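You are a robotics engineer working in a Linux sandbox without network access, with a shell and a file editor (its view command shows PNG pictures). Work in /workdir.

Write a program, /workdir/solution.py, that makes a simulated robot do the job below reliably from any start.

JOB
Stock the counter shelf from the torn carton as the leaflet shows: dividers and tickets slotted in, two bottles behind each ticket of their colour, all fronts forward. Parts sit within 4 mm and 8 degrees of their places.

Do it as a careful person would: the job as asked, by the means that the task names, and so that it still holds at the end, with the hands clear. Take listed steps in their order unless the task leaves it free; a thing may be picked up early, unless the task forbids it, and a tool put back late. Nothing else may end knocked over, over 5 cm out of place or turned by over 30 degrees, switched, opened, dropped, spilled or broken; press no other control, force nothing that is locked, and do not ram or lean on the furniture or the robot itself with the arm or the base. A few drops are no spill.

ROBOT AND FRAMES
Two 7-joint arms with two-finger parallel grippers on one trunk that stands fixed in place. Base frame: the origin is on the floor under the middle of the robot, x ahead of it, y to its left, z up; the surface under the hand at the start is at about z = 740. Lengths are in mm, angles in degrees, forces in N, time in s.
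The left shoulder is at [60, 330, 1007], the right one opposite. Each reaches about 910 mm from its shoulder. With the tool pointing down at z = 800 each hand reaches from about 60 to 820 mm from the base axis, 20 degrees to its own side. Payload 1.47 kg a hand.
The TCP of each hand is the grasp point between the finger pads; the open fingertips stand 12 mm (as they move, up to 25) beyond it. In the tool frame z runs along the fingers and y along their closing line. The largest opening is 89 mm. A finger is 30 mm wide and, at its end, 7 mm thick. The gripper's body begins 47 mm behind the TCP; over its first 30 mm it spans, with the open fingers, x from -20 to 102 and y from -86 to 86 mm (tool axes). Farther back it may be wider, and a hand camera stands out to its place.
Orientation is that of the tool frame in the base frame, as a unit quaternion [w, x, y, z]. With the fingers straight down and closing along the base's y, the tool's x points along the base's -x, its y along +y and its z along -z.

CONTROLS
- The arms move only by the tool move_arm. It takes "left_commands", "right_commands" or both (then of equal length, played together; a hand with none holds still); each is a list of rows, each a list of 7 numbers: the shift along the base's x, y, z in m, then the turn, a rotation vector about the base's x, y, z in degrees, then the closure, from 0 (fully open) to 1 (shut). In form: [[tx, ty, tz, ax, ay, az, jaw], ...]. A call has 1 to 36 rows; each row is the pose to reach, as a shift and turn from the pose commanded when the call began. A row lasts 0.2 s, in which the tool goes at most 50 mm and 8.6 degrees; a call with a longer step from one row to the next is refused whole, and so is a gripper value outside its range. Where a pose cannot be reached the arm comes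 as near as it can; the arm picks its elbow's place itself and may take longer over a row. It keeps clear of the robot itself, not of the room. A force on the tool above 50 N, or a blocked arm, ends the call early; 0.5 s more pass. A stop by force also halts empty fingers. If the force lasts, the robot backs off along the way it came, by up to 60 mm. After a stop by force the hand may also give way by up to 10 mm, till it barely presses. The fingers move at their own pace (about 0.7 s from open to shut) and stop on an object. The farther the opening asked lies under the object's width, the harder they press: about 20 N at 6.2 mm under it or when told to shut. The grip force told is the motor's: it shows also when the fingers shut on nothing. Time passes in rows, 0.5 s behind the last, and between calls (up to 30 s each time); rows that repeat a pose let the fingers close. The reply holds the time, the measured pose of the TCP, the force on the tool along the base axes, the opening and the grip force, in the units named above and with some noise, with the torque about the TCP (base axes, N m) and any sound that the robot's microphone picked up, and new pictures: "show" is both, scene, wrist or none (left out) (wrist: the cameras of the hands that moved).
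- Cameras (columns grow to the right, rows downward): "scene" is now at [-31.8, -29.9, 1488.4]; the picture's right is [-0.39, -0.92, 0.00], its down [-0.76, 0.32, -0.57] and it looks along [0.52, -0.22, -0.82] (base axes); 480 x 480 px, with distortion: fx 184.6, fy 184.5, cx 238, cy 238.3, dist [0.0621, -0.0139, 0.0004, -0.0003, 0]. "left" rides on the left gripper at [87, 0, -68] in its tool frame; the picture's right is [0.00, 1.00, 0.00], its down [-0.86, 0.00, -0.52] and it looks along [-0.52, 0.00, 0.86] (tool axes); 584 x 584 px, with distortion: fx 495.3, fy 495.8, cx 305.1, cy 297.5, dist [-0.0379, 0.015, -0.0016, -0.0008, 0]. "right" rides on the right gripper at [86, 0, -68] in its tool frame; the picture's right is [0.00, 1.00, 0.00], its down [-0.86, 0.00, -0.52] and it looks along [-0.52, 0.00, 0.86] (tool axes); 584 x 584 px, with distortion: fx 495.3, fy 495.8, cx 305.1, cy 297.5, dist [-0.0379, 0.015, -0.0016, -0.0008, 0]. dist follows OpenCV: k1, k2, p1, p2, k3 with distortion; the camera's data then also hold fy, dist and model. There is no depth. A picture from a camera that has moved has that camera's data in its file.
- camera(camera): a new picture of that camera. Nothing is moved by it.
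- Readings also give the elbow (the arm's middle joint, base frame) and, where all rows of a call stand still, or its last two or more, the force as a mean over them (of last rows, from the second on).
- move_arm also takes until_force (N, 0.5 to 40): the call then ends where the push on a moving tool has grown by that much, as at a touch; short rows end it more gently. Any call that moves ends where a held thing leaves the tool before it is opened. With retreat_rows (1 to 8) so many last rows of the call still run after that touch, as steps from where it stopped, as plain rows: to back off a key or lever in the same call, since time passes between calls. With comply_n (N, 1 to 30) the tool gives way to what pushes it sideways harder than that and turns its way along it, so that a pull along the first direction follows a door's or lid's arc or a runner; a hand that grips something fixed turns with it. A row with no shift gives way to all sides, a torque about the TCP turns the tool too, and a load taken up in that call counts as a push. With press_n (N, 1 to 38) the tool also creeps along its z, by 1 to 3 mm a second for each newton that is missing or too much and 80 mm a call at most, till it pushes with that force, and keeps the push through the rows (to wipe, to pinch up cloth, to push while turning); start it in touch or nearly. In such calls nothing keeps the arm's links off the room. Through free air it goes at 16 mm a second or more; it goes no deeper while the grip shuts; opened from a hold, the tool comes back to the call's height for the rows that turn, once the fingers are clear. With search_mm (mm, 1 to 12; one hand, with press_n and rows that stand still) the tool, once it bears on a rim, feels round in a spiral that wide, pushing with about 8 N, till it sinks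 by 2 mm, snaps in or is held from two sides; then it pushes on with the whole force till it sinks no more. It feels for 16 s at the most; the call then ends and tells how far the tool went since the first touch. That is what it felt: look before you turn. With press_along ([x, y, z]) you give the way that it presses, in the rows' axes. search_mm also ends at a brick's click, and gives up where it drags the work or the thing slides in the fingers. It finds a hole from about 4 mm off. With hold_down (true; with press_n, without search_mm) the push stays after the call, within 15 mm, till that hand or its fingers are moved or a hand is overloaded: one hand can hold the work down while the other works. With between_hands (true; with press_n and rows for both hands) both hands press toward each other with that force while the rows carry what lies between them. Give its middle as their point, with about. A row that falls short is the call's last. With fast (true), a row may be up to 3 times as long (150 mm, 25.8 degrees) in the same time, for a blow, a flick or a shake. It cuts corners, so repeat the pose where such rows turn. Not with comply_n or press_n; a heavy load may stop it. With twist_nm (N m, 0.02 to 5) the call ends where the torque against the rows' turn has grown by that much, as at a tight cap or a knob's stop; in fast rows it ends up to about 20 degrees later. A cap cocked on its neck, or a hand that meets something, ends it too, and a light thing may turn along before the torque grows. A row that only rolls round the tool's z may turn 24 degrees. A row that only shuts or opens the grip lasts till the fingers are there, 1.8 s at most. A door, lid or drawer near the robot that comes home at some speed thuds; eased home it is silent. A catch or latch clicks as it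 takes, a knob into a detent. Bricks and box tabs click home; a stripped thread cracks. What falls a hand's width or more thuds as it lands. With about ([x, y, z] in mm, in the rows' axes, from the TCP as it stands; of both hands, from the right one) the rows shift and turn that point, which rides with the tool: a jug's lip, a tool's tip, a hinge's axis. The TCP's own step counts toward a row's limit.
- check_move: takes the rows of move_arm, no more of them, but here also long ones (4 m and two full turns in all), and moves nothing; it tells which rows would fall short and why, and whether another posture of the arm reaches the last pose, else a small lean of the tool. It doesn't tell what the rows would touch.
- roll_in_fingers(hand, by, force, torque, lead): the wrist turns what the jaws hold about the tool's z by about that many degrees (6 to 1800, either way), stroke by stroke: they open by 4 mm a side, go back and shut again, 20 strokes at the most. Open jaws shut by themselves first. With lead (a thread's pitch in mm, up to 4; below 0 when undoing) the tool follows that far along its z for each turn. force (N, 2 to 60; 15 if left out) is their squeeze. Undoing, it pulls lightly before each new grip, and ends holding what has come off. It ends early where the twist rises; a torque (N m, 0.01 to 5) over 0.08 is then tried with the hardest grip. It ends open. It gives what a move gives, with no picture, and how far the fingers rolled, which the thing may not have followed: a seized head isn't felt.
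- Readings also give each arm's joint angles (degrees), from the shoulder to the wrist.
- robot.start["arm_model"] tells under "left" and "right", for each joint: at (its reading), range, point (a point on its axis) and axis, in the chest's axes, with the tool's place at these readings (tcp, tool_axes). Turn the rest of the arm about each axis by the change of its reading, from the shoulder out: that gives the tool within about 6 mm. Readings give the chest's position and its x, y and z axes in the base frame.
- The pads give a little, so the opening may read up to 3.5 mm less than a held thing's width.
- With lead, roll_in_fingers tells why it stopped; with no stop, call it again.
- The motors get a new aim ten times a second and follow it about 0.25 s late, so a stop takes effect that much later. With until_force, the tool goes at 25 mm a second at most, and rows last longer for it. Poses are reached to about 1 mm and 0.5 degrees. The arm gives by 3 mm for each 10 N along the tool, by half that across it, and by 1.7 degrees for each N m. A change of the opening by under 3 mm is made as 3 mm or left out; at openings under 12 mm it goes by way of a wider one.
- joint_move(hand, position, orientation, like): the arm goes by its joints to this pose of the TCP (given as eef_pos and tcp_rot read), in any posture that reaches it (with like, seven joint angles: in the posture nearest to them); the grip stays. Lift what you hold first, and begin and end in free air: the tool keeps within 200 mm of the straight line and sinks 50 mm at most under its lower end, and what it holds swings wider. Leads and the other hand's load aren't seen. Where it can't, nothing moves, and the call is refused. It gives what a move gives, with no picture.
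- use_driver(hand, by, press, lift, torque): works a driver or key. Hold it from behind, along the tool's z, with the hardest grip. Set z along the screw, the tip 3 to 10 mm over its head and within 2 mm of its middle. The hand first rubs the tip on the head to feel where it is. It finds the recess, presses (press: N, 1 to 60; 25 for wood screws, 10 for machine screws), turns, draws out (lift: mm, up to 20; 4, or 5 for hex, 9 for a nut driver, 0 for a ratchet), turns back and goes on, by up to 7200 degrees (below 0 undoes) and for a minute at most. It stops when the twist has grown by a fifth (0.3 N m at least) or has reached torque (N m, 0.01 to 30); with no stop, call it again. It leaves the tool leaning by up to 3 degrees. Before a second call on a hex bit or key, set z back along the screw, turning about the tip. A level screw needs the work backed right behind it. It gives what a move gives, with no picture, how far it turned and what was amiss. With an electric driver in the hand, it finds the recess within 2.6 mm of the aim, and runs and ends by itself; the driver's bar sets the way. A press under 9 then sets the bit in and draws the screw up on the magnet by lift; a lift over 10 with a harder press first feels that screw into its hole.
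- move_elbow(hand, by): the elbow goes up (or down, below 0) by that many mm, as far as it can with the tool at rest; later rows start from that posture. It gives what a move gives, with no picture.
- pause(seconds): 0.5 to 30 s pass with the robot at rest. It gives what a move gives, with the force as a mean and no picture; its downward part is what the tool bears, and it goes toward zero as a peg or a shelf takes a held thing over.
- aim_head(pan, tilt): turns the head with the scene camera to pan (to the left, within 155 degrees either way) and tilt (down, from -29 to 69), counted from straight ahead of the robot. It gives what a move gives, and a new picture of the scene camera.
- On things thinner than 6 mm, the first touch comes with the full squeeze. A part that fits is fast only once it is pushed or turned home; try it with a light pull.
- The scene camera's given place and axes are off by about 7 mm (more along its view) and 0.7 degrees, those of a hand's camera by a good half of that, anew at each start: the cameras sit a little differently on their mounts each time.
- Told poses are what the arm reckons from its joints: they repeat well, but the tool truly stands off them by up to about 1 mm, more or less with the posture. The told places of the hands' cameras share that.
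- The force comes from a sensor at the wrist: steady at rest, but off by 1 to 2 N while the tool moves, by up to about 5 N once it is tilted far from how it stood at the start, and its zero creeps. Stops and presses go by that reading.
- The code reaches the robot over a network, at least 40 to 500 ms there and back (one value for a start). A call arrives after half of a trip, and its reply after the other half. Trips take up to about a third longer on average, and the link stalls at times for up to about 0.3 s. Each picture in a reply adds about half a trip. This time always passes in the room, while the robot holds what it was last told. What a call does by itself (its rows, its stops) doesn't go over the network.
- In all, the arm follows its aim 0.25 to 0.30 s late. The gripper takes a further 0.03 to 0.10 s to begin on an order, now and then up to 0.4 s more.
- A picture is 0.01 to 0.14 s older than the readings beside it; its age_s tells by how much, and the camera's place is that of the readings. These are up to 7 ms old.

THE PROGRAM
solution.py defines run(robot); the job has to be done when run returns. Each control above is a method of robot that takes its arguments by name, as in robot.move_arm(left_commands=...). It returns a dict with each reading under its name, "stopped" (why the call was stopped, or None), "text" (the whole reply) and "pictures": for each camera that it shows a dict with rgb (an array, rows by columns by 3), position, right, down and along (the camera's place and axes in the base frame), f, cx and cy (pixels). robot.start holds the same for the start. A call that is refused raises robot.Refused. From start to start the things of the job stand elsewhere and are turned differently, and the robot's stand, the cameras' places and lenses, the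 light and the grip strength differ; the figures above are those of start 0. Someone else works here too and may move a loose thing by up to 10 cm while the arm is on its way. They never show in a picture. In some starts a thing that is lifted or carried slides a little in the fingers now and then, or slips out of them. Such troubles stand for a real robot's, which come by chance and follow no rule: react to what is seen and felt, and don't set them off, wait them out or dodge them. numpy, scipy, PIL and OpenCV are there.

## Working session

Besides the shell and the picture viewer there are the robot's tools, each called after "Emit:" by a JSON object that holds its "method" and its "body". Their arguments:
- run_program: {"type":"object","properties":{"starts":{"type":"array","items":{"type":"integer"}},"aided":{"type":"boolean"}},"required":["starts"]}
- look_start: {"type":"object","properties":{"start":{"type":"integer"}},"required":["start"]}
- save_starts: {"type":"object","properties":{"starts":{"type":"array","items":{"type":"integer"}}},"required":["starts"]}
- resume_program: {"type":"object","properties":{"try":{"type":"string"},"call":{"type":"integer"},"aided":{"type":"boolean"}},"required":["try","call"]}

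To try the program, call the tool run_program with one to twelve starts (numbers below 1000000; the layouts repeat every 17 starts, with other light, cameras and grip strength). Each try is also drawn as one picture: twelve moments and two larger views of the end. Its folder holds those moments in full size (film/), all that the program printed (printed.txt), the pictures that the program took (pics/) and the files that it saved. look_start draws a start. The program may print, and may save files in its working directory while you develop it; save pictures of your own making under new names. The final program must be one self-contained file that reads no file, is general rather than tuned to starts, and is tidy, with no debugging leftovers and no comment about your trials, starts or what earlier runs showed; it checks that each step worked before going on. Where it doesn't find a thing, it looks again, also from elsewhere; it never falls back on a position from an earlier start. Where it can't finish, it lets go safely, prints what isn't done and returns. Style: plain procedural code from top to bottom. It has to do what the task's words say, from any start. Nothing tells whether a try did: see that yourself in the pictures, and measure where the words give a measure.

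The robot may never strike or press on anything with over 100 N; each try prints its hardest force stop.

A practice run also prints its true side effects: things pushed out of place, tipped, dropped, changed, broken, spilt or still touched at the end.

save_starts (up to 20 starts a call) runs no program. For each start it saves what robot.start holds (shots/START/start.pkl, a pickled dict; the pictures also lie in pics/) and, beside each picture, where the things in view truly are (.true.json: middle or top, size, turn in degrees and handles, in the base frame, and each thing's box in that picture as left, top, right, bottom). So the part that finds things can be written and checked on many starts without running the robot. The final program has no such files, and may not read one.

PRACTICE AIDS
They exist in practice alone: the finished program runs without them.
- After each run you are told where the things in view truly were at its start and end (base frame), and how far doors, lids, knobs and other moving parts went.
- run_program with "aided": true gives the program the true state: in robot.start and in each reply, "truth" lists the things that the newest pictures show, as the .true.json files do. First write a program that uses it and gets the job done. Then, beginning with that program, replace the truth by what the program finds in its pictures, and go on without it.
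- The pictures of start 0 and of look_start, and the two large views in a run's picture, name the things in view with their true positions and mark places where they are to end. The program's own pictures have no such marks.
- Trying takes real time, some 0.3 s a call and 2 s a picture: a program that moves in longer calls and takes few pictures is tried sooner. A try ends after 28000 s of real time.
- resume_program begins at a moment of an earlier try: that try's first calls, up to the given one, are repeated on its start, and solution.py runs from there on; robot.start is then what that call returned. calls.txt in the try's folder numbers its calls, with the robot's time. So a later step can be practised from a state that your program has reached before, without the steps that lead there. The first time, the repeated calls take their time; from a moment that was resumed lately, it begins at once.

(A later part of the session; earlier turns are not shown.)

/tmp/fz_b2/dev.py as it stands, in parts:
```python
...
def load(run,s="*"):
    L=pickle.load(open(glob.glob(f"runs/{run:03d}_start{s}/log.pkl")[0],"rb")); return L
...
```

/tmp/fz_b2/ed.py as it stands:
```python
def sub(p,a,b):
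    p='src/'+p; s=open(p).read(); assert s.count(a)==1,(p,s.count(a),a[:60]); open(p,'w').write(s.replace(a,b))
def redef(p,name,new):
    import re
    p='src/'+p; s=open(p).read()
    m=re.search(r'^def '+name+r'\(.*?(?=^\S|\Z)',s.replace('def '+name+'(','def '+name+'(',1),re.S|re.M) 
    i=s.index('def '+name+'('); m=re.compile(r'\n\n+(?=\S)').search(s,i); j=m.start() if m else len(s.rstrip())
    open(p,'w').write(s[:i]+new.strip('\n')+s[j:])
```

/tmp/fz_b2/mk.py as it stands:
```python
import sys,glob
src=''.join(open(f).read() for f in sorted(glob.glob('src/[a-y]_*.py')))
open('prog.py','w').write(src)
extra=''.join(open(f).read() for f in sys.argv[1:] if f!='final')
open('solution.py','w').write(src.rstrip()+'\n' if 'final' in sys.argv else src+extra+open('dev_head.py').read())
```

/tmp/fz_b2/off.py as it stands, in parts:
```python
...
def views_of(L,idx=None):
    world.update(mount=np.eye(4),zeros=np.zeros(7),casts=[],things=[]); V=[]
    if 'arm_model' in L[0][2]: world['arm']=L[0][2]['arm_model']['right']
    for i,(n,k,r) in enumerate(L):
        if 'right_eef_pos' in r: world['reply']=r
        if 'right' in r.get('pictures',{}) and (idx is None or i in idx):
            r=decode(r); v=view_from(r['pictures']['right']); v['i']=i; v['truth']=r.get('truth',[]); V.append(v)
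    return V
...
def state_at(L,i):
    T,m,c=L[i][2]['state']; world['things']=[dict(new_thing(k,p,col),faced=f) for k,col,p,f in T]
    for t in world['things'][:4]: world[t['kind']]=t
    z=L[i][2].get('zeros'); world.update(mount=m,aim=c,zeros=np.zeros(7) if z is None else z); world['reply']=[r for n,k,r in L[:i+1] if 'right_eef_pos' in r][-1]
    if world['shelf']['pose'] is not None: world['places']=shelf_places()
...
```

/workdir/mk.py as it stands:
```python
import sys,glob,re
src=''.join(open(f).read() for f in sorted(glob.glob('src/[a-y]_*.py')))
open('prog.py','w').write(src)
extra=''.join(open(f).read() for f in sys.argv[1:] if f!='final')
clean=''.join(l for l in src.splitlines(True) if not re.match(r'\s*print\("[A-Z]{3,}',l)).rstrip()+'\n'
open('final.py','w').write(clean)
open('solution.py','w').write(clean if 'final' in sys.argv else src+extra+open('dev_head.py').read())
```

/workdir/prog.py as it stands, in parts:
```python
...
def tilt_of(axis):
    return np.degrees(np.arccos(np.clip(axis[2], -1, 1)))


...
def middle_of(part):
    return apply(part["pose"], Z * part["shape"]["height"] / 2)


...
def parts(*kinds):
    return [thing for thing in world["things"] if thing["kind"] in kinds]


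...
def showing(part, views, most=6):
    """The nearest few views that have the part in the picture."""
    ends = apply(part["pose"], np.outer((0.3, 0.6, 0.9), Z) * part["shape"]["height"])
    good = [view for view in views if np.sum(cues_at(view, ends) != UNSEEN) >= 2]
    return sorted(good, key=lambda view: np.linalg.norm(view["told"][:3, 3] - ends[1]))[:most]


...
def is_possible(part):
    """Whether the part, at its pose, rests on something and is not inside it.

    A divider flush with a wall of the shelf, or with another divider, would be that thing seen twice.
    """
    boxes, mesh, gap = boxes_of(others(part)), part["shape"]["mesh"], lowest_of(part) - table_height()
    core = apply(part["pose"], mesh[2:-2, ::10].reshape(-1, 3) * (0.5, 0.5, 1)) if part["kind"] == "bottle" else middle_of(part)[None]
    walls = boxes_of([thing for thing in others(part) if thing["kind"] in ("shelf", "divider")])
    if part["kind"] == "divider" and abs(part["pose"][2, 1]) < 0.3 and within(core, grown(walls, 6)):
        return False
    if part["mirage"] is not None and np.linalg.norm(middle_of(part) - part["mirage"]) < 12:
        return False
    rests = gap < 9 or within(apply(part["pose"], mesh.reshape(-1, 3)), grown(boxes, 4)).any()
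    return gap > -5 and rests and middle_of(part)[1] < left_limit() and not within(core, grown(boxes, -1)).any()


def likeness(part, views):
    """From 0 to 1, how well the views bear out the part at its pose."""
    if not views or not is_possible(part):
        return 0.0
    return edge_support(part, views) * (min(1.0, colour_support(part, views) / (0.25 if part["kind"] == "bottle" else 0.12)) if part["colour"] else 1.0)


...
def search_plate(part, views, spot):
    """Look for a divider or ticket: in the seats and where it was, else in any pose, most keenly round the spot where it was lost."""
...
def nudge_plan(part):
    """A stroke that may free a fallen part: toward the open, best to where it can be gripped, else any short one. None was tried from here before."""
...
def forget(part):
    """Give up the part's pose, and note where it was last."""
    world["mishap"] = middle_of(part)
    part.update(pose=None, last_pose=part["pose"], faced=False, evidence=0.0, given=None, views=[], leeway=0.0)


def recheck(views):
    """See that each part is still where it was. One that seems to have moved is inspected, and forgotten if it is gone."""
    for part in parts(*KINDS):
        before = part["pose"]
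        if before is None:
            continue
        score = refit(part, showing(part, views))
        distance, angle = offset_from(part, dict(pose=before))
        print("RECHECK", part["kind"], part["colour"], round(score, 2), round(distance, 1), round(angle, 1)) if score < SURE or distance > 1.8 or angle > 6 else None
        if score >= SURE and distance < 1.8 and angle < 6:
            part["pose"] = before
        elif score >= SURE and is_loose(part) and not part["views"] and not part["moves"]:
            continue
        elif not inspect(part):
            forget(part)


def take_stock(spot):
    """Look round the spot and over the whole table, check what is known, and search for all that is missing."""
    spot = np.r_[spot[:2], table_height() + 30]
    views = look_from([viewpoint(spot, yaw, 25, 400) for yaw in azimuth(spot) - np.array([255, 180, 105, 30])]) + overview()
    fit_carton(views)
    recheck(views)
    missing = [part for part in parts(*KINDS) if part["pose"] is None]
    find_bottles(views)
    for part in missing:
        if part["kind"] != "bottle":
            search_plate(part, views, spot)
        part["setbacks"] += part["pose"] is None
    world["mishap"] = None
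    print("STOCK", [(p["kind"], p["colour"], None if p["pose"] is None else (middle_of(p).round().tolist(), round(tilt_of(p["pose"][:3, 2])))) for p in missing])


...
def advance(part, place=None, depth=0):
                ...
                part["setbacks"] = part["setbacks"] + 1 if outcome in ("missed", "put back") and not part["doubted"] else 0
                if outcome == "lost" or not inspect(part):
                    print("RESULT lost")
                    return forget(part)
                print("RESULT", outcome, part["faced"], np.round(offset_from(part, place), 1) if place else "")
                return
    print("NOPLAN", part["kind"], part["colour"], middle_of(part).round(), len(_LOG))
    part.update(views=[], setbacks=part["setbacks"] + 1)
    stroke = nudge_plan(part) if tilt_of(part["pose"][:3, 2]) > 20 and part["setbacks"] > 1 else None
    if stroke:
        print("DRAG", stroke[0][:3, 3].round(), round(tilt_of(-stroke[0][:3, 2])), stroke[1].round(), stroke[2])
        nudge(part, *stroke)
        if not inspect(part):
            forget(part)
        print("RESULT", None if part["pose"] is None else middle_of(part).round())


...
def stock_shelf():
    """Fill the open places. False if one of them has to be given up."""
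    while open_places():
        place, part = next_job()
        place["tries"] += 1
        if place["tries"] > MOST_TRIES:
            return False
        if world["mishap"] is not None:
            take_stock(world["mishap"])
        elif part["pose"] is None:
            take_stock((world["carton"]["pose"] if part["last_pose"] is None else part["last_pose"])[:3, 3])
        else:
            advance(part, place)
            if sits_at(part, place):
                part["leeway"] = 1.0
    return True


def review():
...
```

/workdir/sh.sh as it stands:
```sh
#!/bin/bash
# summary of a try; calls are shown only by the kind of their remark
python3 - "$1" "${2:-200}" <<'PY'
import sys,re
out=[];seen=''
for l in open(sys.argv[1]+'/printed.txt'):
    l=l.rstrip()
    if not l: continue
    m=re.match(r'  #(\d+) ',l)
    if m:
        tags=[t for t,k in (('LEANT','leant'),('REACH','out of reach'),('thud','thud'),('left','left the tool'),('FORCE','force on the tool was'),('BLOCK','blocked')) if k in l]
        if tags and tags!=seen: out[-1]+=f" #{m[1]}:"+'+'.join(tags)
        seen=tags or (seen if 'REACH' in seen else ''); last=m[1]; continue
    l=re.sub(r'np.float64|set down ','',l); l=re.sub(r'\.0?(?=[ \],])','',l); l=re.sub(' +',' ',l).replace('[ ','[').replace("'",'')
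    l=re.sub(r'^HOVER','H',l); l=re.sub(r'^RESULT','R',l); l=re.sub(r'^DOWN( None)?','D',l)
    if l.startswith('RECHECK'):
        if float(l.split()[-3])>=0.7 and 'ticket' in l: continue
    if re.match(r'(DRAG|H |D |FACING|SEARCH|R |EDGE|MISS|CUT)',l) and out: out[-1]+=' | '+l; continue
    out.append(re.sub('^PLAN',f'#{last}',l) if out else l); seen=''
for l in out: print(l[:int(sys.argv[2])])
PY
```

```bash
cd /workdir && cat src/h_planning.py && cat mkres.py
```

```text
# ------------------------------------------------------------------ choosing a grip

HOVER = 80.0
TICKET_DROP = 7.0  # the fingers do not fit beside a ticket's slot, so it is let go this far above its seat
FAIR_COST = {"divider": 35, "ticket": 20, "bottle": 34}
ROOM = ((1, 7, 11), (2, 9, 7), (4, 14, 3), (6, 20, 0))  # margin round the fingers, their opening beyond the part, cost
PADS = {  # closing axis, middle of the pads on the part (x, z), cost
    "bottle": [(Y, 0, z, cost) for z, cost in ((87, 0), (95, 1), (75, 3), (102, 5), (110, 11), (122, 18), (137, 26))]
    + [(X, 0, z, cost) for z, cost in ((75, 25), (87, 26), (60, 26), (100, 30), (40, 34), (120, 40), (25, 48), (13, 60), (128, 60))],
    "divider": [(Y, x, z, abs(x) / 2 + abs(z - 30) / 2) for x in (0, -20, 20, -45, 45, -62, 62) for z in (30, 38, 46, 18, 56, 2)]
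    + [(Z, x, 29, 30 + abs(x) / 3) for x in (0, -15, 15, -30, 30, -42, 42)],
    "ticket": [(Y, x, z, abs(x) / 2 + min(2 * abs(z - 33), 24)) for x in (0, -12, 12, -25, 25) for z in (31, 33, 35, 37, 40, 42, 21, 10, 0)]
    + [(X, 0, z, 30 + abs(z - 28) / 2) for z in (28, 21, 35, 14, 7)] + [(Z, x, 21, 34 + abs(x) / 2) for x in (0, -9, 9, -17, 17)],
}
# How far below the middle of a lying part the fingers reach when they take it by its sides, and the cost.
DEPTHS = {"bottle": ((11, 0), (5, 6)), "divider": ((4, 0), (1, 4)), "ticket": ((4, 0), (1, 4))}


def width_at(part, axis, height):
    mesh = part["shape"]["mesh"][1:-1]
    if axis[2]:
        return part["shape"]["height"]
    return 2 * np.interp(height + np.array([-12, 0, 12]), mesh[:, 0, 2], (mesh @ axis).max(1)).max()


def grips(part):
    """The ways to take the part from above.

    Each has the tool's pose on the part once it is held (grip) and before the fingers have
    turned it straight (entry), the part's width between the pads and the gap needed to get there.
    """
    found, up = [], part["pose"][2, :3]
    lying = abs(up[1]) > 0.6
    for axis, x, z, cost in PADS[part["kind"]]:
        width, by_faces = width_at(part, axis, z), bool(axis[1])
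        twists = (0,)
        if part["kind"] == "bottle":
            twists = (0, -15, 15, -30, 30) if by_faces and tilt_of(up) < 1 else (0, -25, 25) if abs(up[2]) < 0.15 else twists
        depths = DEPTHS[part["kind"]] if lying and not by_faces else ((np.inf, 0),) * (by_faces or part["kind"] == "bottle")
        if abs(axis @ up) > 0.9:
            continue
        ways = [turn(axis, angle) @ (-Y if axis[2] else -Z) for angle in range(-180, 180, 5)]
        for way, flip, twist, (depth, shallowness) in itertools.product([way for way in ways if tilt_of(Z * -(way @ up)) < 66], (-1, 1), twists, depths):
            rotation = np.transpose([cross(flip * axis, way), flip * axis, way])
            excess = max(0, 12 * abs(way[1]) + 14 * abs(rotation[1, 0]) - depth)
            grip = frame((x, excess * np.sign(up[1]), z) + way * (12 - fingertip(width)), rotation)
            found.append(dict(cost=cost + abs(twist) + shallowness + (tilt_of(Z * -(way @ up)) / 12) ** 2, grip=grip,
                              entry=turned_about(grip, turn(up, twist), Z * z), width=width, gap=width + abs(twist) * 0.75,
                              exact=by_faces and not twist, edgewise=not by_faces and part["kind"] != "bottle"))
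    return found


def effort_at(pose, rise, choice, maps):
    """How awkward it is to come to the pose along the fingers, to open them there and to rise from it, and how far they may open."""
    best = (np.inf, None)
    if not (reachable(pose) and reachable(pose @ frame(-Z * HOVER)) and reachable(shifted(pose, Z * rise))):
        return best
    strain = max(0, 280 - stretch(pose)) / 10 + max(0, abs(yaw_and_swing(pose)[0] - azimuth(pose[:3, 3]) + 168) - 110) / 8
    for (_, extra, tightness), heights in zip(ROOM, maps):
        opened = round(min(choice["gap"] + extra, WIDE_OPEN))
        if any(headroom(pose @ frame(-Z * back), hand_points(jaws), heights) < 0.8
               for back, jaws in ((0, opened), (0, round(choice["width"])), (HOVER / 2, opened), (HOVER, opened))):
            break
        best = (strain + tightness, opened)
    return best


def plan_for(part, goals, exact, ignored=()):
    """The cheapest way to take the part to one of the goals (cost, pose), or None. After setbacks, chance has a say among the goals."""
    choices = [choice for choice in grips(part) if choice["exact"] or not exact]
    if not goals or not choices:
        return None
    heights = relief(others(part, *ignored))
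    maps = [widened(heights, margin) for margin, _, _ in ROOM]
    body, palm = grown(part["shape"]["boxes"], 3), skin_of(PALM_BOXES[:3], 10)
    drop = TICKET_DROP if exact and part["kind"] == "ticket" and not is_near(part, goals[0][1]) else 0
    leans = np.degrees(np.arccos(np.clip(-np.array([choice["grip"][:3, 2] for choice in choices]) @ np.array([pose[2, :3] for _, pose in goals]).T, -1, 1)))
    costs = np.add.outer([choice["cost"] for choice in choices], [cost for cost, _ in goals]) + (leans / 12) ** 2
    costs[leans >= (50 if exact else 66)] = np.inf
    costs += world["random"].uniform(0, 10 * min(part["setbacks"], 2), len(goals))
    best, least = None, np.inf
    for i, j in zip(*np.unravel_index(costs.argsort(axis=None, kind="stable"), costs.shape)):
        choice, goal = choices[i], goals[j][1]
        if costs[i, j] >= least:
            break
        if "opened" not in choice:
            choice["effort"], choice["opened"] = effort_at(part["pose"] @ choice["entry"], 30, choice, maps)
            choice["effort"] += np.inf if choice["opened"] and within(apply(choice["grip"], palm), body).any() else 0
        if costs[i, j] + choice["effort"] < least:
            target = shifted(goal @ choice["grip"], Z * drop)
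            effort, released = effort_at(target, 90, choice, maps)
            if costs[i, j] + choice["effort"] + effort < least:
                least = costs[i, j] + choice["effort"] + effort
                best = dict(choice, cost=least, released=released, goal=goal, target=target)
    return best


def parking_spots(part, room):
    """A few free spots on the table, each with its cost: well within reach, away from shelf and rack and from where the part was in the way."""
    spots = lattice(np.arange(TABLE_FRONT + 50 + room, 720, 20), np.arange(-800, 0, 20), [table_height()]).reshape(-1, 3)
    span = np.linalg.norm((spots - SHOULDER)[:, :2], axis=1)
    heights, fixtures = relief(others(part)), relief([world["shelf"], world["rack"]])
    costs = np.linalg.norm(spots - middle_of(part), axis=1) / 80 + np.maximum(0, 380 - span) / 20
    for margin, cost, relevant in ((room, np.inf, heights), (room + 25, 6, heights), (90, 8, fixtures), (130, 3, fixtures)):
        costs[height_at(widened(relevant, margin), spots) > table_height() + 1] += cost
    for spot in part["shunned"]:
        costs[np.linalg.norm((spots - spot)[:, :2], axis=1) < 100] += 20
    costs[(span > 650) | (apply(inverse(world["shelf"]["pose"]), spots)[:, 1] < WALLS[1] + 130)] = np.inf
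    return [(costs[i], spots[i]) for i in np.argsort(costs)[:25:5]]


def standing_goals(part, quarter_turns=(0,)):
    """Where the part can be stood and taken up again: a bottle on the table, a plate in a free socket of the rack."""
    if part["kind"] == "bottle":
        return [(cost + abs(heading(yaw)[1]), standing(*spot, yaw)) for cost, spot in parking_spots(part, 45) for yaw in range(0, 360, 30)]
    half_width, _, half_height = part["shape"]["boxes"][0, 4]
    stances = [frame(Z * (half_width if quarters else half_height), turn(Z, yaw) @ turn(Y, 90 * quarters)) @ frame(-Z * half_height)
               for quarters in quarter_turns for yaw in (0, 180)]
    return [(max(0, np.linalg.norm((socket[:3, 3] - SHOULDER)[:2]) - 660) / 5, socket @ stance) for socket in free_sockets(part) for stance in stances]


def lying_goals(part):
    """Where the part can be laid on the table: on a face or, a bottle, on its narrow side. The side that is up now stays up."""
    half, up = (corners(part["shape"]["boxes"]).max((0, 1)) * (1, 1, 0.5)), part["pose"][2, :3]
    stances = [frame(Z * half[1], turn(X, np.copysign(90, up[1])))]
    if part["kind"] == "bottle" and abs(up[0]) > 0.5:
        stances.append(frame(Z * half[0], turn(Y, np.copysign(90, -up[0]))))
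    return [(cost, standing(*spot, yaw) @ stance @ frame(-Z * half[2]))
            for cost, spot in parking_spots(part, 42 if part["kind"] == "ticket" else 80)[:3:2] for stance in stances for yaw in range(0, 360, 45)]


def leading_to(part, goals, further):
    """Those of the goals from which one of the further goals can be reached, with that move's cost added."""
    plans = [plan_for(dict(part, pose=pose), further, False, [part] + parts("bottle")) for _, pose in goals]
    return [(cost + plan["cost"], pose) for (cost, pose), plan in zip(goals, plans) if plan]


def can_lift(part, pose):
    """Whether the part could be gripped at this pose, once the bottles are out of the way."""
    return plan_for(dict(part, pose=pose), [(0, shifted(pose, Z * 10))], False, [part] + parts("bottle")) is not None


def stages(part, place):
    """The goals for the part's next move, best first: its place, else stances from which it can be gripped better.

    Each comes with whether it is the place itself, and the cost from which the next ones are preferred.
    """
    direct = place is not None and part["faced"]
    if direct:
        yield goals_at(place, part), True, np.inf if is_near(part, place["pose"]) else FAIR_COST[part["kind"]] + 15 * part["moves"]
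    goals = standing_goals(part)
    yield goals, False, np.inf
    if direct:
        yield goals_at(place, part), True, np.inf
    if not can_lift(part, part["pose"]):
        return
    if part["kind"] != "bottle":
        stances = standing_goals(part, (-1, 1))
        on_end = leading_to(part, stances, goals)
        yield on_end, False, np.inf
        yield leading_to(part, [stance for stance in stances if not any(stance[1] is pose for _, pose in on_end)], on_end), False, np.inf
        goals = goals + [(cost + 40, pose) for cost, pose in on_end]
    yield leading_to(part, lying_goals(part), goals), False, np.inf


def ways_out(part, heights):
    """The straight shifts by which a fallen part can slide to a more open spot within reach, best first."""
    middle, skin = middle_of(part), skin_of(placed(grown(part["shape"]["boxes"], -1.5), part["pose"]), 6)
    room = cv2.distanceTransform(np.uint8(heights < floor_under(middle) + 10), cv2.DIST_L2, 3)

    def merit(shift):
        x, y, _ = middle + shift
        to_wall = apply(inverse(world["shelf"]["pose"]), middle + shift)[1] - WALLS[1]
        return min(height_at(room, middle + shift), to_wall, x - TABLE_FRONT, 125) - max(0, np.hypot(x - SHOULDER[0], y - SHOULDER[1]) - 640)

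    def caught(shift):
        return np.sum(height_at(heights, skin + shift) > skin[:, 2] + 1)

    ways = []
    for way in range(0, 360, 10):
        shifts = list(itertools.takewhile(lambda shift: caught(shift) <= caught(0), np.outer(np.arange(5, 250, 5), heading(way))))
        ways += [max(shifts[4:], key=lambda shift: merit(shift) - np.linalg.norm(shift) / 12)] if shifts[4:] else []
    return sorted(ways, key=lambda shift: np.linalg.norm(shift) / 12 - merit(shift))


def stroke_for(part, shift, pushing, heights):
    """The pose from which the shut fingers can slide the part by the shift, pressed on top of it or pushing from behind. None if there is none."""
    own, near, way, points = relief([part]), widened(heights, 3), unit(shift), hand_points(0)
    spots = apply(part["pose"], np.outer((0.47, 0.3, 0.65, 0.12, 0.88), Z) * part["shape"]["height"])
    spots[:, 2] = height_at(widened(own, 3), spots)
    beside = widened(own, 18) > table_height()
    for _ in range(100 * pushing):
        spots -= np.outer(height_at(beside, spots), way)
    for spot, lean, yaw in itertools.product(spots, (0, 15, 30, 45, 60), range(0, 360, 15)):
        rotation = turn(heading(azimuth(spot) - 90), lean) @ tool_rotation(azimuth(spot) - 180 + wrapped(yaw))
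        lowest = np.r_[-np.tanh(8 * rotation[2, :2]) * (14, 7), fingertip(0)]
        start = frame(spot, rotation) @ frame(-lowest)
        path = [shifted(start, Z * 50)] + [shifted(start, shift * t) for t in np.linspace(0, 1, 8)]
        room = min(headroom(pose, points, near) for pose in path) if all(map(reachable, path)) else -np.inf
        if not pushing and room > 0.5:
            return start
        if pushing and room > 0:
            start = shifted(start, Z * (1.5 - room))
            if headroom(start, points, own) > 0 and headroom(shifted(start, way * 20), points, own) < -2.5 and reachable(start):
                return start
    return None


def nudge_plan(part):
    """A stroke that may free a fallen part: toward the open, best to where it can be gripped, else any short one. None was tried from here before."""
    heights, middle = relief(others(part)), middle_of(part)
    shifts = sorted(ways_out(part, heights)[:12], key=lambda shift: not can_lift(part, shifted(part["pose"], shift)))
    shifts += [35 * heading(way) for way in world["random"].permutation(range(0, 360, 30))]
    for shift, pushing in itertools.product(shifts, (False, True)):
        if not any(np.linalg.norm(middle - place) < 12 and unit(shift) @ way > 0.8 and pushing == pushed for place, way, pushed in part["nudges"]):
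            start = stroke_for(part, shift, pushing, heights)
            if start is not None:
                return start, shift, pushing
    return None


def shelf_places():
    """What goes where, with the leaflet's step: dividers, tickets, back row, front row."""
    steps = [[("divider", None, standing(0, y, SHELF_FLOOR, 0)) for y in DIVIDER_SLOTS[::-1]],
             [("ticket", colour, standing(TICKET_SLOT[0], y, TICKET_SLOT[1], -90)) for colour, y in LANES.items()]]
    steps += [[("bottle", colour, standing(x, y, SHELF_FLOOR, -90)) for colour, y in LANES.items()] for x in BOTTLE_ROWS]
    return [dict(step=step, kind=kind, colour=colour, pose=world["shelf"]["pose"] @ pose, tries=0)
            for step, spots in enumerate(steps) for kind, colour, pose in spots]


def offset_from(part, place):
    """How far the part is from the place, in distance and angle. A divider may stand either way round."""
    middle = frame(Z * part["shape"]["height"] / 2)
    turns = (0, 180) if part["kind"] == "divider" else (0,)
    return min((difference(part["pose"] @ standing(0, 0, 0, yaw) @ middle, place["pose"] @ middle) for yaw in turns), key=lambda pair: pair[1])


def goals_at(place, part):
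    """Where to set the part down for this place.

    A bottle may be set down short of its place, where the one behind it leaves the fingers more room, and be eased back later.
    """
    if place["kind"] == "divider":
        return [(0, place["pose"] @ standing(0, 0, 0, yaw)) for yaw in (0, 180)]
    if place["kind"] == "ticket":
        return [(0, place["pose"])]
    shorts = (0,) if is_near(part, place["pose"]) else (0, 4, 8, 11)
    return [(min(short, 4 + short / 4), place["pose"] @ frame(-Y * short)) for short in shorts]


def is_near(part, pose):
    """Whether the part can be eased into the pose without being lifted out."""
    distance, angle = difference(part["pose"], pose)
    if part["kind"] == "bottle":
        return distance < 18 and angle < 30 and tilt_of(part["pose"][:3, 2]) < 1
    return distance < 4 and angle < 14


"""python3 mkres.py run start call [extra code] -> solution.py that goes on from the believed state at that call"""
import numpy as np,sys,base64,pickle,os
from dev import load
run,s,i=map(int,sys.argv[1:4]); L=load(run,s); T,m,c=L[i][2]['state']
T=[(k,col,None if p is None else p.tolist(),bool(f)) for k,col,p,f in T]
open('v/res.py','w').write(f'''
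def run(robot):
    world.update(robot=robot, reply=robot.start, jaw=0.0, mount=np.array({m.tolist()}), arm={L[0][2]['arm_model']['right']}, zeros=np.array({L[i][2].get('zeros',np.zeros(7)).tolist()}), casts=[], mishap=None)
    world["aim"] = told_pose()
    world["things"] = [dict(new_thing(k, None if p is None else np.array(p), col), faced=f, evidence=1.1 * f) for k, col, p, f in {T}]
    for t in world["things"][:4]: world[t["kind"]] = t
    world["places"] = shelf_places()
    for q in parts(*KINDS): q["leeway"] = 1.0 * any(suits(q, p) and q["pose"] is not None and offset_from(q, p)[0] < 4 for p in world["places"])
    {sys.argv[4] if len(sys.argv)>4 else ''}
    finish()
''')
os.system('python3 mk.py v/res.py '+' '.join(sys.argv[5:]))
```

```bash
cd /workdir && ./sh.sh runs/036_start144 200 | head -20; ls runs | tail -12
```

```text
CAL 14 0.88 [0 -0.06 -0.07 0.01 -0.03 0.07 -0 ] [615.2 -251.8 739.6] [636 48.2 739.6]
#66 divider None True 0 [0 0 43] lean 0 0 24 24 [615 -182 770] | H 0.89 | D touch 0.2 | R True [0.5 0.3]
#87 divider None True 0.3 [-1 0 43] lean 5 5 24 24 [615 -252 770] | H 0.93 | D touch 3.1 | SEARCH None 2.5 | R True [1.1 0.6]
#109 divider None True 3.1 [-3 0 42] lean 15 15 24 24 [615 -322 770] | H 0.92 #115:thud+left | R lost
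RECHECK bottle black 0.89 1.9 0.2
STOCK [(divider, None, ([615, -184, 798], 5))]
NOPLAN divider None [614 -186 799] 162
NOPLAN divider None [614 -187 799] 168
NOPLAN divider None [614 -187 799] 174
NOPLAN divider None [614 -187 799] 180
NOPLAN divider None [614 -187 799] 186
NOPLAN divider None [614 -187 799] 192
NOPLAN divider None [614 -186 799] 198
NOPLAN divider None [614 -187 799] 204
NOPLAN divider None [614 -186 799] 210
NOPLAN divider None [614 -186 799] 216
NOPLAN divider None [614 -186 799] 222
NOPLAN divider None [614 -186 799] 228
NOPLAN divider None [614 -186 799] 234
NOPLAN divider None [614 -187 799] 240
033_start140
033_start141
033_start142
033_start143
034_start133
035_start139
036_start144
036_start145
036_start146
036_start147
036_start148
036_start149
```

```bash
cd /workdir && cat > t78e.py <<'EOF'
from ed import *
sub('e_parts.py','''    if part["mirage"] is not None and np.linalg.norm(middle_of(part) - part["mirage"]) < 12:
''','''    if part["mirage"] is not None and np.linalg.norm(middle_of(part) - middle_of(dict(part, pose=part["mirage"]))) < 12:
''')
sub('y_run.py','''def recheck(views):''','''def distrust(part):
    """A part that defies the hand again and again may be a mirage. It is taken back only if it is found nowhere else."""
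    part["mirage"] = part["pose"]
    forget(part)


def recheck(views):''')
sub('y_run.py','''        part["setbacks"] += part["pose"] is None
''','''        part["setbacks"] += part["pose"] is None
        part.update(pose=part["mirage"] if part["pose"] is None else part["pose"], mirage=None)
''')
sub('y_run.py','''    stroke = nudge_plan(part) if tilt_of(part["pose"][:3, 2]) > 20 and part["setbacks"] > 1 else None
''','''    stroke = nudge_plan(part) if part["setbacks"] > (1 if tilt_of(part["pose"][:3, 2]) > 20 else 5) else None
''')
sub('y_run.py','''                part["leeway"] = 1.0
''','''                part["leeway"] = 1.0
            elif part["pose"] is not None and part["setbacks"] % 5 == 3:
                distrust(part)
''')
EOF
python3 t78e.py && python3 mk.py && grep -n "def sits_at" -A12 src/y_run.py | head -5
cat > t78.py <<'EOF'
from off import *
import prog as P
L=load(36,144)
cams=[i for i,(k,_,r) in enumerate(L) if k=='camera' and i<=157][-19:]
print(cams)
V=views_of(L,cams); state_at(L,cams[-1]); p=[b for b in parts('divider') if b['pose'] is None][0]
j=[i for i in range(110,120) if 'right_eef_pos' in L[i][2]]
for i in j: print(i,L[i][0],L[i][2]['right_eef_pos'],L[i][2].get('stopped'))
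spot=np.r_[L[115][2]['right_eef_pos'][:2],770]
t=time.time(); search_plate(p,V,spot); print(None if p['pose'] is None else (middle_of(p).round(),tilt_of(p['pose'][:3,2]),likeness(p,showing(p,V))),time.time()-t)
EOF
python3 t78.py
```

```text
11:def sits_at(part, place):
12-    """Whether the part is in the place.
13-
14-    The aim is well inside the tolerance. The part's leeway widens it with each correction, and fully once the part has passed.
15-    A ticket gets more, as its slot lets it lean by over 7 degrees but never by 8.
[121, 123, 125, 127, 129, 131, 133, 135, 137, 139, 141, 143, 145, 147, 149, 151, 153, 155, 157]Traceback (most recent call last):
  File "/workdir/t78.py", line 6, in <module>
    V=views_of(L,cams); state_at(L,cams[-1]); p=[b for b in parts('divider') if b['pose'] is None][0]
                                                ~~~~~~~~~~~~~~~~~~~~~~~~~~~~~~~~~~~~~~~~~~~~~~~~~~^^^
IndexError: list index out of range
```

```bash
cd /workdir && sed -i 's/state_at(L,cams\[-1\]); p=\[b for b in parts(.divider.) if b\[.pose.\] is None\]\[0\]/state_at(L,cams[-3]); p=[b for b in parts("divider") if b["pose"] is None][0]/; s/i<=157/i<=156/' t78.py && python3 t78.py
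```

```text
[119, 121, 123, 125, 127, 129, 131, 133, 135, 137, 139, 141, 143, 145, 147, 149, 151, 153, 155]
111 move_arm [611.9, 147.7, 866.2] None
113 move_arm [632.4, 149.0, 789.3] None
114 move_arm [632.2, 149.1, 789.5] None
115 move_arm [508.7, -184.7, 951.0] stopped in row 21 (right hand): the held thing left the tool; the commanded pose is now the measured one
116 move_arm [508.7, -184.7, 950.9] None
117 move_arm [487.4, -185.1, 1028.0] None
118 move_arm [562.0, -262.4, 1056.4] None
(array([ 478., -105.,  745.]), np.float64(90.0356728995484), np.float64(0.9527162977867203)) 28.28435516357422
```

Emit:
{"method": "run_program", "body": {"starts": [150,151,152,153,154,155]}}

```text
start 150: the program ran to its end; ended at 1302 s after 455 calls; force stops 0; side effects: none; picture: runs/037_start150/film.png
truly, at the start (base frame, mm): shelf divider middle [585.0, 150.0, 777.0], turned -90.0 degrees; shelf divider middle [585.0, 108.0, 777.0], turned -90.0 degrees; shelf divider middle [585.0, 66.0, 777.0], turned -90.0 degrees; shelf ticket middle [560.0, -22.0, 769.0], turned -90.0 degrees; travel shampoo middle [739.0, -309.0, 807.0], turned -47.0 degrees; travel shampoo middle [635.0, -675.0, 812.0], turned 156.0 degrees; shelf ticket middle [660.0, -22.0, 769.0], turned -90.0 degrees; travel shampoo middle [679.0, -393.0, 807.0], turned 31.0 degrees; travel shampoo middle [453.0, -377.0, 807.0], turned 63.0 degrees; shelf ticket middle [510.0, -22.0, 769.0], turned -90.0 degrees; travel shampoo middle [342.0, -443.0, 807.0], turned -136.0 degrees; travel shampoo middle [522.0, -646.0, 812.0], turned -103.0 degrees; shelf ticket middle [610.0, -22.0, 769.0], turned -90.0 degrees; travel shampoo middle [741.0, -481.0, 807.0], turned 126.0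 degrees; travel shampoo middle [429.0, -691.0, 807.0], turned -173.0 degrees
truly, at the end (base frame, mm): shelf divider middle [565.0, -320.0, 799.0], turned -90.0 degrees; shelf divider middle [565.0, -250.0, 799.0], turned -90.0 degrees; shelf divider middle [565.0, -180.0, 799.0], turned -90.0 degrees; shelf ticket middle [489.0, -145.0, 781.0], turned -90.0 degrees; travel shampoo middle [589.0, -144.0, 837.0], turned -90.0 degrees; travel shampoo middle [542.0, -145.0, 837.0], turned -90.0 degrees; shelf ticket middle [488.0, -215.0, 782.0], turned -90.0 degrees; travel shampoo middle [589.0, -216.0, 837.0], turned -88.0 degrees; travel shampoo middle [542.0, -215.0, 837.0], turned -91.0 degrees; shelf ticket middle [489.0, -285.0, 781.0], turned -90.0 degrees; travel shampoo middle [588.0, -286.0, 837.0], turned -90.0 degrees; travel shampoo middle [543.0, -284.0, 837.0], turned -91.0 degrees; shelf ticket middle [489.0, -355.0, 781.0], turned -90.0 degrees; travel shampoo middle [589.0, -356.0, 837.0], turned -89.0 degrees; travel shampoo middle [543.0, -355.0, 837.0], turned -90.0 degrees; torn carton middle [601.0, -574.0, 782.0], turned -90.0 degrees

start 151: the program ran to its end; ended at 1326 s after 459 calls; force stops 0; side effects: none; picture: runs/037_start151/film.png
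truly, at the start (base frame, mm): shelf divider middle [585.0, 150.0, 777.0], turned -90.0 degrees; shelf divider middle [585.0, 108.0, 777.0], turned -90.0 degrees; shelf divider middle [585.0, 66.0, 777.0], turned -90.0 degrees; shelf ticket middle [560.0, -22.0, 769.0], turned -90.0 degrees; travel shampoo middle [290.0, -434.0, 807.0], turned -89.0 degrees; travel shampoo middle [770.0, -612.0, 807.0], turned 88.0 degrees; shelf ticket middle [660.0, -22.0, 769.0], turned -90.0 degrees; travel shampoo middle [523.0, -577.0, 812.0], turned 142.0 degrees; travel shampoo middle [621.0, -669.0, 812.0], turned -175.0 degrees; shelf ticket middle [510.0, -22.0, 769.0], turned -90.0 degrees; travel shampoo middle [421.0, -715.0, 807.0], turned 150.0 degrees; travel shampoo middle [412.0, -473.0, 807.0], turned -166.0 degrees; shelf ticket middle [610.0, -22.0, 769.0], turned -90.0 degrees; travel shampoo middle [703.0, -363.0, 807.0], turned -117.0 degrees; travel shampoo middle [671.0, -495.0, 812.0], turned -82.0 degrees
truly, at the end (base frame, mm): shelf divider middle [565.0, -320.0, 799.0], turned -90.0 degrees; shelf divider middle [565.0, -250.0, 799.0], turned -90.0 degrees; shelf divider middle [566.0, -179.0, 799.0], turned -90.0 degrees; shelf ticket middle [489.0, -145.0, 781.0], turned -90.0 degrees; travel shampoo middle [589.0, -143.0, 837.0], turned -91.0 degrees; travel shampoo middle [543.0, -145.0, 837.0], turned -90.0 degrees; shelf ticket middle [490.0, -214.0, 782.0], turned -90.0 degrees; travel shampoo middle [589.0, -215.0, 837.0], turned -91.0 degrees; travel shampoo middle [543.0, -215.0, 837.0], turned -90.0 degrees; shelf ticket middle [489.0, -285.0, 781.0], turned -90.0 degrees; travel shampoo middle [543.0, -285.0, 837.0], turned -90.0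 degrees; travel shampoo middle [588.0, -285.0, 837.0], turned -89.0 degrees; shelf ticket middle [491.0, -355.0, 782.0], turned -90.0 degrees; travel shampoo middle [588.0, -354.0, 837.0], turned -91.0 degrees; travel shampoo middle [542.0, -354.0, 837.0], turned -92.0 degrees; torn carton middle [601.0, -574.0, 782.0], turned -90.0 degrees

start 152: the program ran to its end; ended at 1443 s after 467 calls; force stops 0; side effects: none; picture: runs/037_start152/film.png
truly, at the start (base frame, mm): shelf divider middle [585.0, 100.0, 777.0], turned -90.0 degrees; shelf divider middle [585.0, 58.0, 777.0], turned -90.0 degrees; shelf divider middle [585.0, 16.0, 777.0], turned -90.0 degrees; shelf ticket middle [560.0, -72.0, 769.0], turned -90.0 degrees; travel shampoo middle [704.0, -366.0, 807.0], turned -131.0 degrees; travel shampoo middle [807.0, -537.0, 807.0], turned 40.0 degrees; shelf ticket middle [660.0, -72.0, 769.0], turned -90.0 degrees; travel shampoo middle [508.0, -828.0, 807.0], turned 178.0 degrees; shelf ticket middle [510.0, -72.0, 769.0], turned -90.0 degrees; travel shampoo middle [584.0, -599.0, 812.0], turned -102.0 degrees; travel shampoo middle [685.0, -664.0, 812.0], turned -100.0 degrees; shelf ticket middle [610.0, -72.0, 769.0], turned -90.0 degrees; travel shampoo middle [432.0, -330.0, 807.0], turned -68.0 degrees; travel shampoo middle [417.0, -817.0, 807.0], turned -92.0 degrees
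truly, at the end (base frame, mm): shelf divider middle [565.0, -370.0, 799.0], turned -90.0 degrees; shelf divider middle [565.0, -300.0, 799.0], turned -90.0 degrees; shelf divider middle [565.0, -230.0, 799.0], turned -90.0 degrees; shelf ticket middle [489.0, -194.0, 781.0], turned -90.0 degrees; travel shampoo middle [588.0, -194.0, 837.0], turned -90.0 degrees; travel shampoo middle [542.0, -195.0, 837.0], turned -90.0 degrees; shelf ticket middle [489.0, -265.0, 781.0], turned -90.0 degrees; travel shampoo middle [542.0, -265.0, 837.0], turned -89.0 degrees; travel shampoo middle [587.0, -264.0, 837.0], turned -91.0 degrees; shelf ticket middle [489.0, -335.0, 781.0], turned -90.0 degrees; travel shampoo middle [588.0, -335.0, 837.0], turned -90.0 degrees; travel shampoo middle [543.0, -334.0, 837.0], turned -91.0 degrees; shelf ticket middle [489.0, -405.0, 781.0], turned -90.0 degrees; travel shampoo middle [588.0, -404.0, 837.0], turned -90.0 degrees; travel shampoo middle [542.0, -404.0, 837.0], turned -89.0 degrees; torn carton middle [601.0, -624.0, 782.0], turned -90.0 degrees

start 153: the program ran to its end; ended at 1565 s after 517 calls; force stops 0; side effects: none; picture: runs/037_start153/film.png
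truly, at the start (base frame, mm): shelf divider middle [635.0, 100.0, 777.0], turned -90.0 degrees; shelf divider middle [635.0, 58.0, 777.0], turned -90.0 degrees; shelf divider middle [635.0, 16.0, 777.0], turned -90.0 degrees; shelf ticket middle [610.0, -72.0, 769.0], turned -90.0 degrees; travel shampoo middle [506.0, -285.0, 807.0], turned 62.0 degrees; travel shampoo middle [727.0, -694.0, 812.0], turned 70.0 degrees; shelf ticket middle [710.0, -72.0, 769.0], turned -90.0 degrees; travel shampoo middle [865.0, -655.0, 807.0], turned -164.0 degrees; travel shampoo middle [474.0, -391.0, 807.0], turned -68.0 degrees; shelf ticket middle [560.0, -72.0, 769.0], turned -90.0 degrees; travel shampoo middle [425.0, -643.0, 807.0], turned -69.0 degrees; travel shampoo middle [731.0, -535.0, 812.0], turned -154.0 degrees; shelf ticket middle [660.0, -72.0, 769.0], turned -90.0 degrees; travel shampoo middle [749.0, -258.0, 807.0], turned -73.0 degrees; travel shampoo middle [451.0, -485.0, 807.0], turned -135.0 degrees
truly, at the end (base frame, mm): shelf divider middle [615.0, -369.0, 799.0], turned -90.0 degrees; shelf divider middle [616.0, -299.0, 799.0], turned -90.0 degrees; shelf divider middle [615.0, -229.0, 799.0], turned -90.0 degrees; shelf ticket middle [540.0, -195.0, 782.0], turned -90.0 degrees; travel shampoo middle [636.0, -193.0, 837.0], turned -90.0 degrees; travel shampoo middle [592.0, -195.0, 837.0], turned -90.0 degrees; shelf ticket middle [539.0, -265.0, 781.0], turned -90.0 degrees; travel shampoo middle [593.0, -264.0, 837.0], turned -92.0 degrees; travel shampoo middle [637.0, -263.0, 837.0], turned -90.0 degrees; shelf ticket middle [539.0, -335.0, 781.0], turned -90.0 degrees; travel shampoo middle [593.0, -334.0, 837.0], turned -90.0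 degrees; travel shampoo middle [639.0, -334.0, 837.0], turned -90.0 degrees; shelf ticket middle [540.0, -405.0, 782.0], turned -90.0 degrees; travel shampoo middle [638.0, -405.0, 837.0], turned -91.0 degrees; travel shampoo middle [593.0, -404.0, 837.0], turned -91.0 degrees; torn carton middle [651.0, -624.0, 782.0], turned -90.0 degrees

start 154: the program ran to its end; ended at 1728 s after 568 calls; force stops 0; side effects: none; picture: runs/037_start154/film.png
truly, at the start (base frame, mm): shelf divider middle [585.0, 150.0, 777.0], turned -90.0 degrees; shelf divider middle [585.0, 108.0, 777.0], turned -90.0 degrees; shelf divider middle [585.0, 66.0, 777.0], turned -90.0 degrees; shelf ticket middle [560.0, -22.0, 769.0], turned -90.0 degrees; travel shampoo middle [709.0, -374.0, 807.0], turned 166.0 degrees; travel shampoo middle [574.0, -609.0, 812.0], turned 27.0 degrees; shelf ticket middle [660.0, -22.0, 769.0], turned -90.0 degrees; travel shampoo middle [503.0, -426.0, 808.0], turned 31.0 degrees; travel shampoo middle [377.0, -513.0, 807.0], turned 56.0 degrees; shelf ticket middle [510.0, -22.0, 769.0], turned -90.0 degrees; travel shampoo middle [834.0, -491.0, 807.0], turned -31.0 degrees; travel shampoo middle [658.0, -642.0, 812.0], turned 106.0 degrees; shelf ticket middle [610.0, -22.0, 769.0], turned -90.0 degrees; travel shampoo middle [696.0, -295.0, 807.0], turned -118.0 degrees; travel shampoo middle [680.0, -213.0, 807.0], turned -85.0 degrees
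truly, at the end (base frame, mm): shelf divider middle [564.0, -320.0, 799.0], turned -90.0 degrees; shelf divider middle [564.0, -250.0, 799.0], turned -90.0 degrees; shelf divider middle [565.0, -180.0, 799.0], turned -90.0 degrees; shelf ticket middle [488.0, -144.0, 782.0], turned -90.0 degrees; travel shampoo middle [587.0, -143.0, 837.0], turned -86.0 degrees; travel shampoo middle [543.0, -145.0, 837.0], turned -89.0 degrees; shelf ticket middle [489.0, -215.0, 781.0], turned -90.0 degrees; travel shampoo middle [542.0, -215.0, 837.0], turned -89.0 degrees; travel shampoo middle [587.0, -215.0, 837.0], turned -90.0 degrees; shelf ticket middle [489.0, -285.0, 781.0], turned -90.0 degrees; travel shampoo middle [587.0, -286.0, 837.0], turned -90.0 degrees; travel shampoo middle [543.0, -285.0, 837.0], turned -92.0 degrees; shelf ticket middle [488.0, -355.0, 782.0], turned -90.0 degrees; travel shampoo middle [587.0, -355.0, 837.0], turned -89.0 degrees; travel shampoo middle [542.0, -354.0, 837.0], turned -90.0 degrees; torn carton middle [593.0, -577.0, 782.0], turned -91.0 degrees

start 155: the program ran to its end; ended at 1465 s after 494 calls; force stops 0; side effects: none; picture: runs/037_start155/film.png
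truly, at the start (base frame, mm): shelf divider middle [635.0, 100.0, 777.0], turned -90.0 degrees; shelf divider middle [635.0, 58.0, 777.0], turned -90.0 degrees; shelf divider middle [635.0, 16.0, 777.0], turned -90.0 degrees; shelf ticket middle [610.0, -72.0, 769.0], turned -90.0 degrees; travel shampoo middle [790.0, -373.0, 807.0], turned 86.0 degrees; travel shampoo middle [581.0, -646.0, 812.0], turned 8.0 degrees; shelf ticket middle [710.0, -72.0, 769.0], turned -90.0 degrees; travel shampoo middle [715.0, -584.0, 812.0], turned 56.0 degrees; travel shampoo middle [458.0, -543.0, 807.0], turned -95.0 degrees; shelf ticket middle [560.0, -72.0, 769.0], turned -90.0 degrees; travel shampoo middle [441.0, -684.0, 807.0], turned -109.0 degrees; travel shampoo middle [575.0, -801.0, 807.0], turned -151.0 degrees; shelf ticket middle [660.0, -72.0, 769.0], turned -90.0 degrees; travel shampoo middle [581.0, -539.0, 812.0], turned 36.0 degrees; travel shampoo middle [807.0, -601.0, 807.0], turned -94.0 degrees
truly, at the end (base frame, mm): shelf divider middle [615.0, -370.0, 799.0], turned -90.0 degrees; shelf divider middle [615.0, -300.0, 799.0], turned -90.0 degrees; shelf divider middle [615.0, -230.0, 799.0], turned -90.0 degrees; shelf ticket middle [539.0, -195.0, 781.0], turned -90.0 degrees; travel shampoo middle [638.0, -194.0, 837.0], turned -90.0 degrees; travel shampoo middle [592.0, -195.0, 837.0], turned -90.0 degrees; shelf ticket middle [540.0, -266.0, 782.0], turned -90.0 degrees; travel shampoo middle [638.0, -264.0, 837.0], turned -91.0 degrees; travel shampoo middle [592.0, -265.0, 837.0], turned -91.0 degrees; shelf ticket middle [539.0, -335.0, 781.0], turned -90.0 degrees; travel shampoo middle [638.0, -335.0, 837.0], turned -90.0 degrees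; travel shampoo middle [593.0, -335.0, 837.0], turned -90.0 degrees; shelf ticket middle [539.0, -405.0, 781.0], turned -90.0 degrees; travel shampoo middle [638.0, -405.0, 837.0], turned -90.0 degrees; travel shampoo middle [592.0, -404.0, 837.0], turned -90.0 degrees; torn carton middle [651.0, -624.0, 782.0], turned -90.0 degrees
```

```bash
cd /workdir && for s in 150 151 152 153 155; do echo == $s; ./sh.sh runs/037_start$s 150 | grep -E "lost|STOCK|NOPLAN|MISS|DRAG|put back|RECHECK|Not done|FORCE|BLOCK|CPU"; done; echo == 154; ./sh.sh runs/037_start154 170
```

```text
== 150
CPU 87
== 151
CPU 82
== 152
CPU 91
== 153
CPU 97
== 155
CPU 83
== 154
CAL 14 0.91 [0 -0.11 0 0.01 0.05 0.05 0 ] [564.2 -249.1 739.5] [583.9 50.9 739.7]
#66 divider None True 1.4 [-2 0 43] lean 10 10 24 24 [564 -179 770] | H 0.91 | D touch -0.1 | R True [0.7 0.1]
#88 divider None True 0.4 [-1 0 43] lean 5 5 24 24 [564 -249 770] | H 0.93 #94:left | R lost
RECHECK bottle yellow 0.88 3.4 3.5
STOCK [(divider, None, ([585, 109, 777], 0))]
#141 divider None True 0.3 [-1 0 43] lean 5 5 24 24 [564 -249 770] | H 0.89 | D touch 4.5 | SEARCH None 3.1 | R True [1.2 0.3]
#163 divider None True 0.3 [-1 -0 43] lean 5 5 24 24 [564 -319 770] | H 0.9 | D touch 2.5 | SEARCH None 1.3 | R True [1.1 0.5]
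#185 ticket pink True 0 [0 0 46] lean 1 0 24 24 [488 -144 760] | H 0.81 #191:left | R lost
STOCK [(ticket, pink, ([561, -21, 768], 9))]
#238 ticket pink True 0.4 [0 -0 46] lean 8 0 24 24 [488 -144 760] | H 0.87 | D -0.1 | R True [0.7 1.1]
#258 ticket yellow True 0 [0 -0 46] lean 0 0 24 24 [488 -214 760] | H 0.87 | D -0.6 | R True [0.4 0.4]
#278 ticket blue True 0 [0 0 46] lean 1 0 24 24 [488 -284 760] | H 0.81 | D 0.2 | R True [0.5 0.7]
#298 ticket black True 0 [0 0 46] lean 0 0 24 24 [488 -354 760] | H 0.72 | D -0.0 | R True [1.4 4.2]
#318 bottle pink True 0 [0 0 100] lean 0 0 51 51 [587 -144 770] | H 0.72 | D touch 0.2 | R True [1.7 1.5] | FACING 0.27
#340 bottle yellow False 8.1 [0 0 115] lean 4 0 50 50 [380 -620 740] | H 0.62 | D touch 0.5 | R True [457.6 89.5]
#360 bottle yellow True 0 [0 0 100] lean 0 0 51 51 [587 -214 770] | H 0.68 | D touch 0.9 | R True [0.8 0.5]
#382 bottle blue True 8.7 [-5 0 98] lean 25 25 51 51 [587 -284 770] | H 0.52 | D touch 1.5 | R True [1.3 0.1]
#404 bottle black True 0 [0 0 100] lean 0 0 51 51 [587 -354 770] | H 0.65 | D touch 0.5 | R True [1.6 0.2]
#424 bottle pink True 20.4 [0 0 108] lean 0 0 51 38 [531 -144 770] | H 0.67 | D touch 0.3 | R True [13 4.2]
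#440 bottle pink True 29 [0 0 150] lean 0 0 45 39 [542 -144 770] | H 0.82 | R True [0.4 0.2]
#453 bottle yellow True 19.5 [0 0 108] lean 0 0 51 38 [531 -214 770] | H 0.78 | D touch -0.3 | R True [12.1 1 ]
#467 bottle yellow True 29 [0 0 150] lean 0 0 45 39 [542 -214 770] | H 0.85 | R True [0.5 0.7]
#487 bottle blue True 18.8 [0 0 108] lean 0 0 51 38 [531 -284 770] | H 0.71 | D touch 6.6 | R True [11.8 0.3]
#502 bottle blue True 29 [0 0 150] lean 0 0 45 39 [542 -284 770] | H 0.77 | R True [0.4 1 ]
#521 bottle black True 21.8 [0 0 108] lean 0 0 45 38 [531 -354 770] | H 0.72 | D touch 0.0 | R True [12 0.3]
#535 bottle black True 29 [0 0 150] lean 0 0 45 39 [542 -354 770] | H 0.69 | R True [1.1 0.7]
RECHECK bottle blue 0.89 0.4 7.1
CPU 114
```

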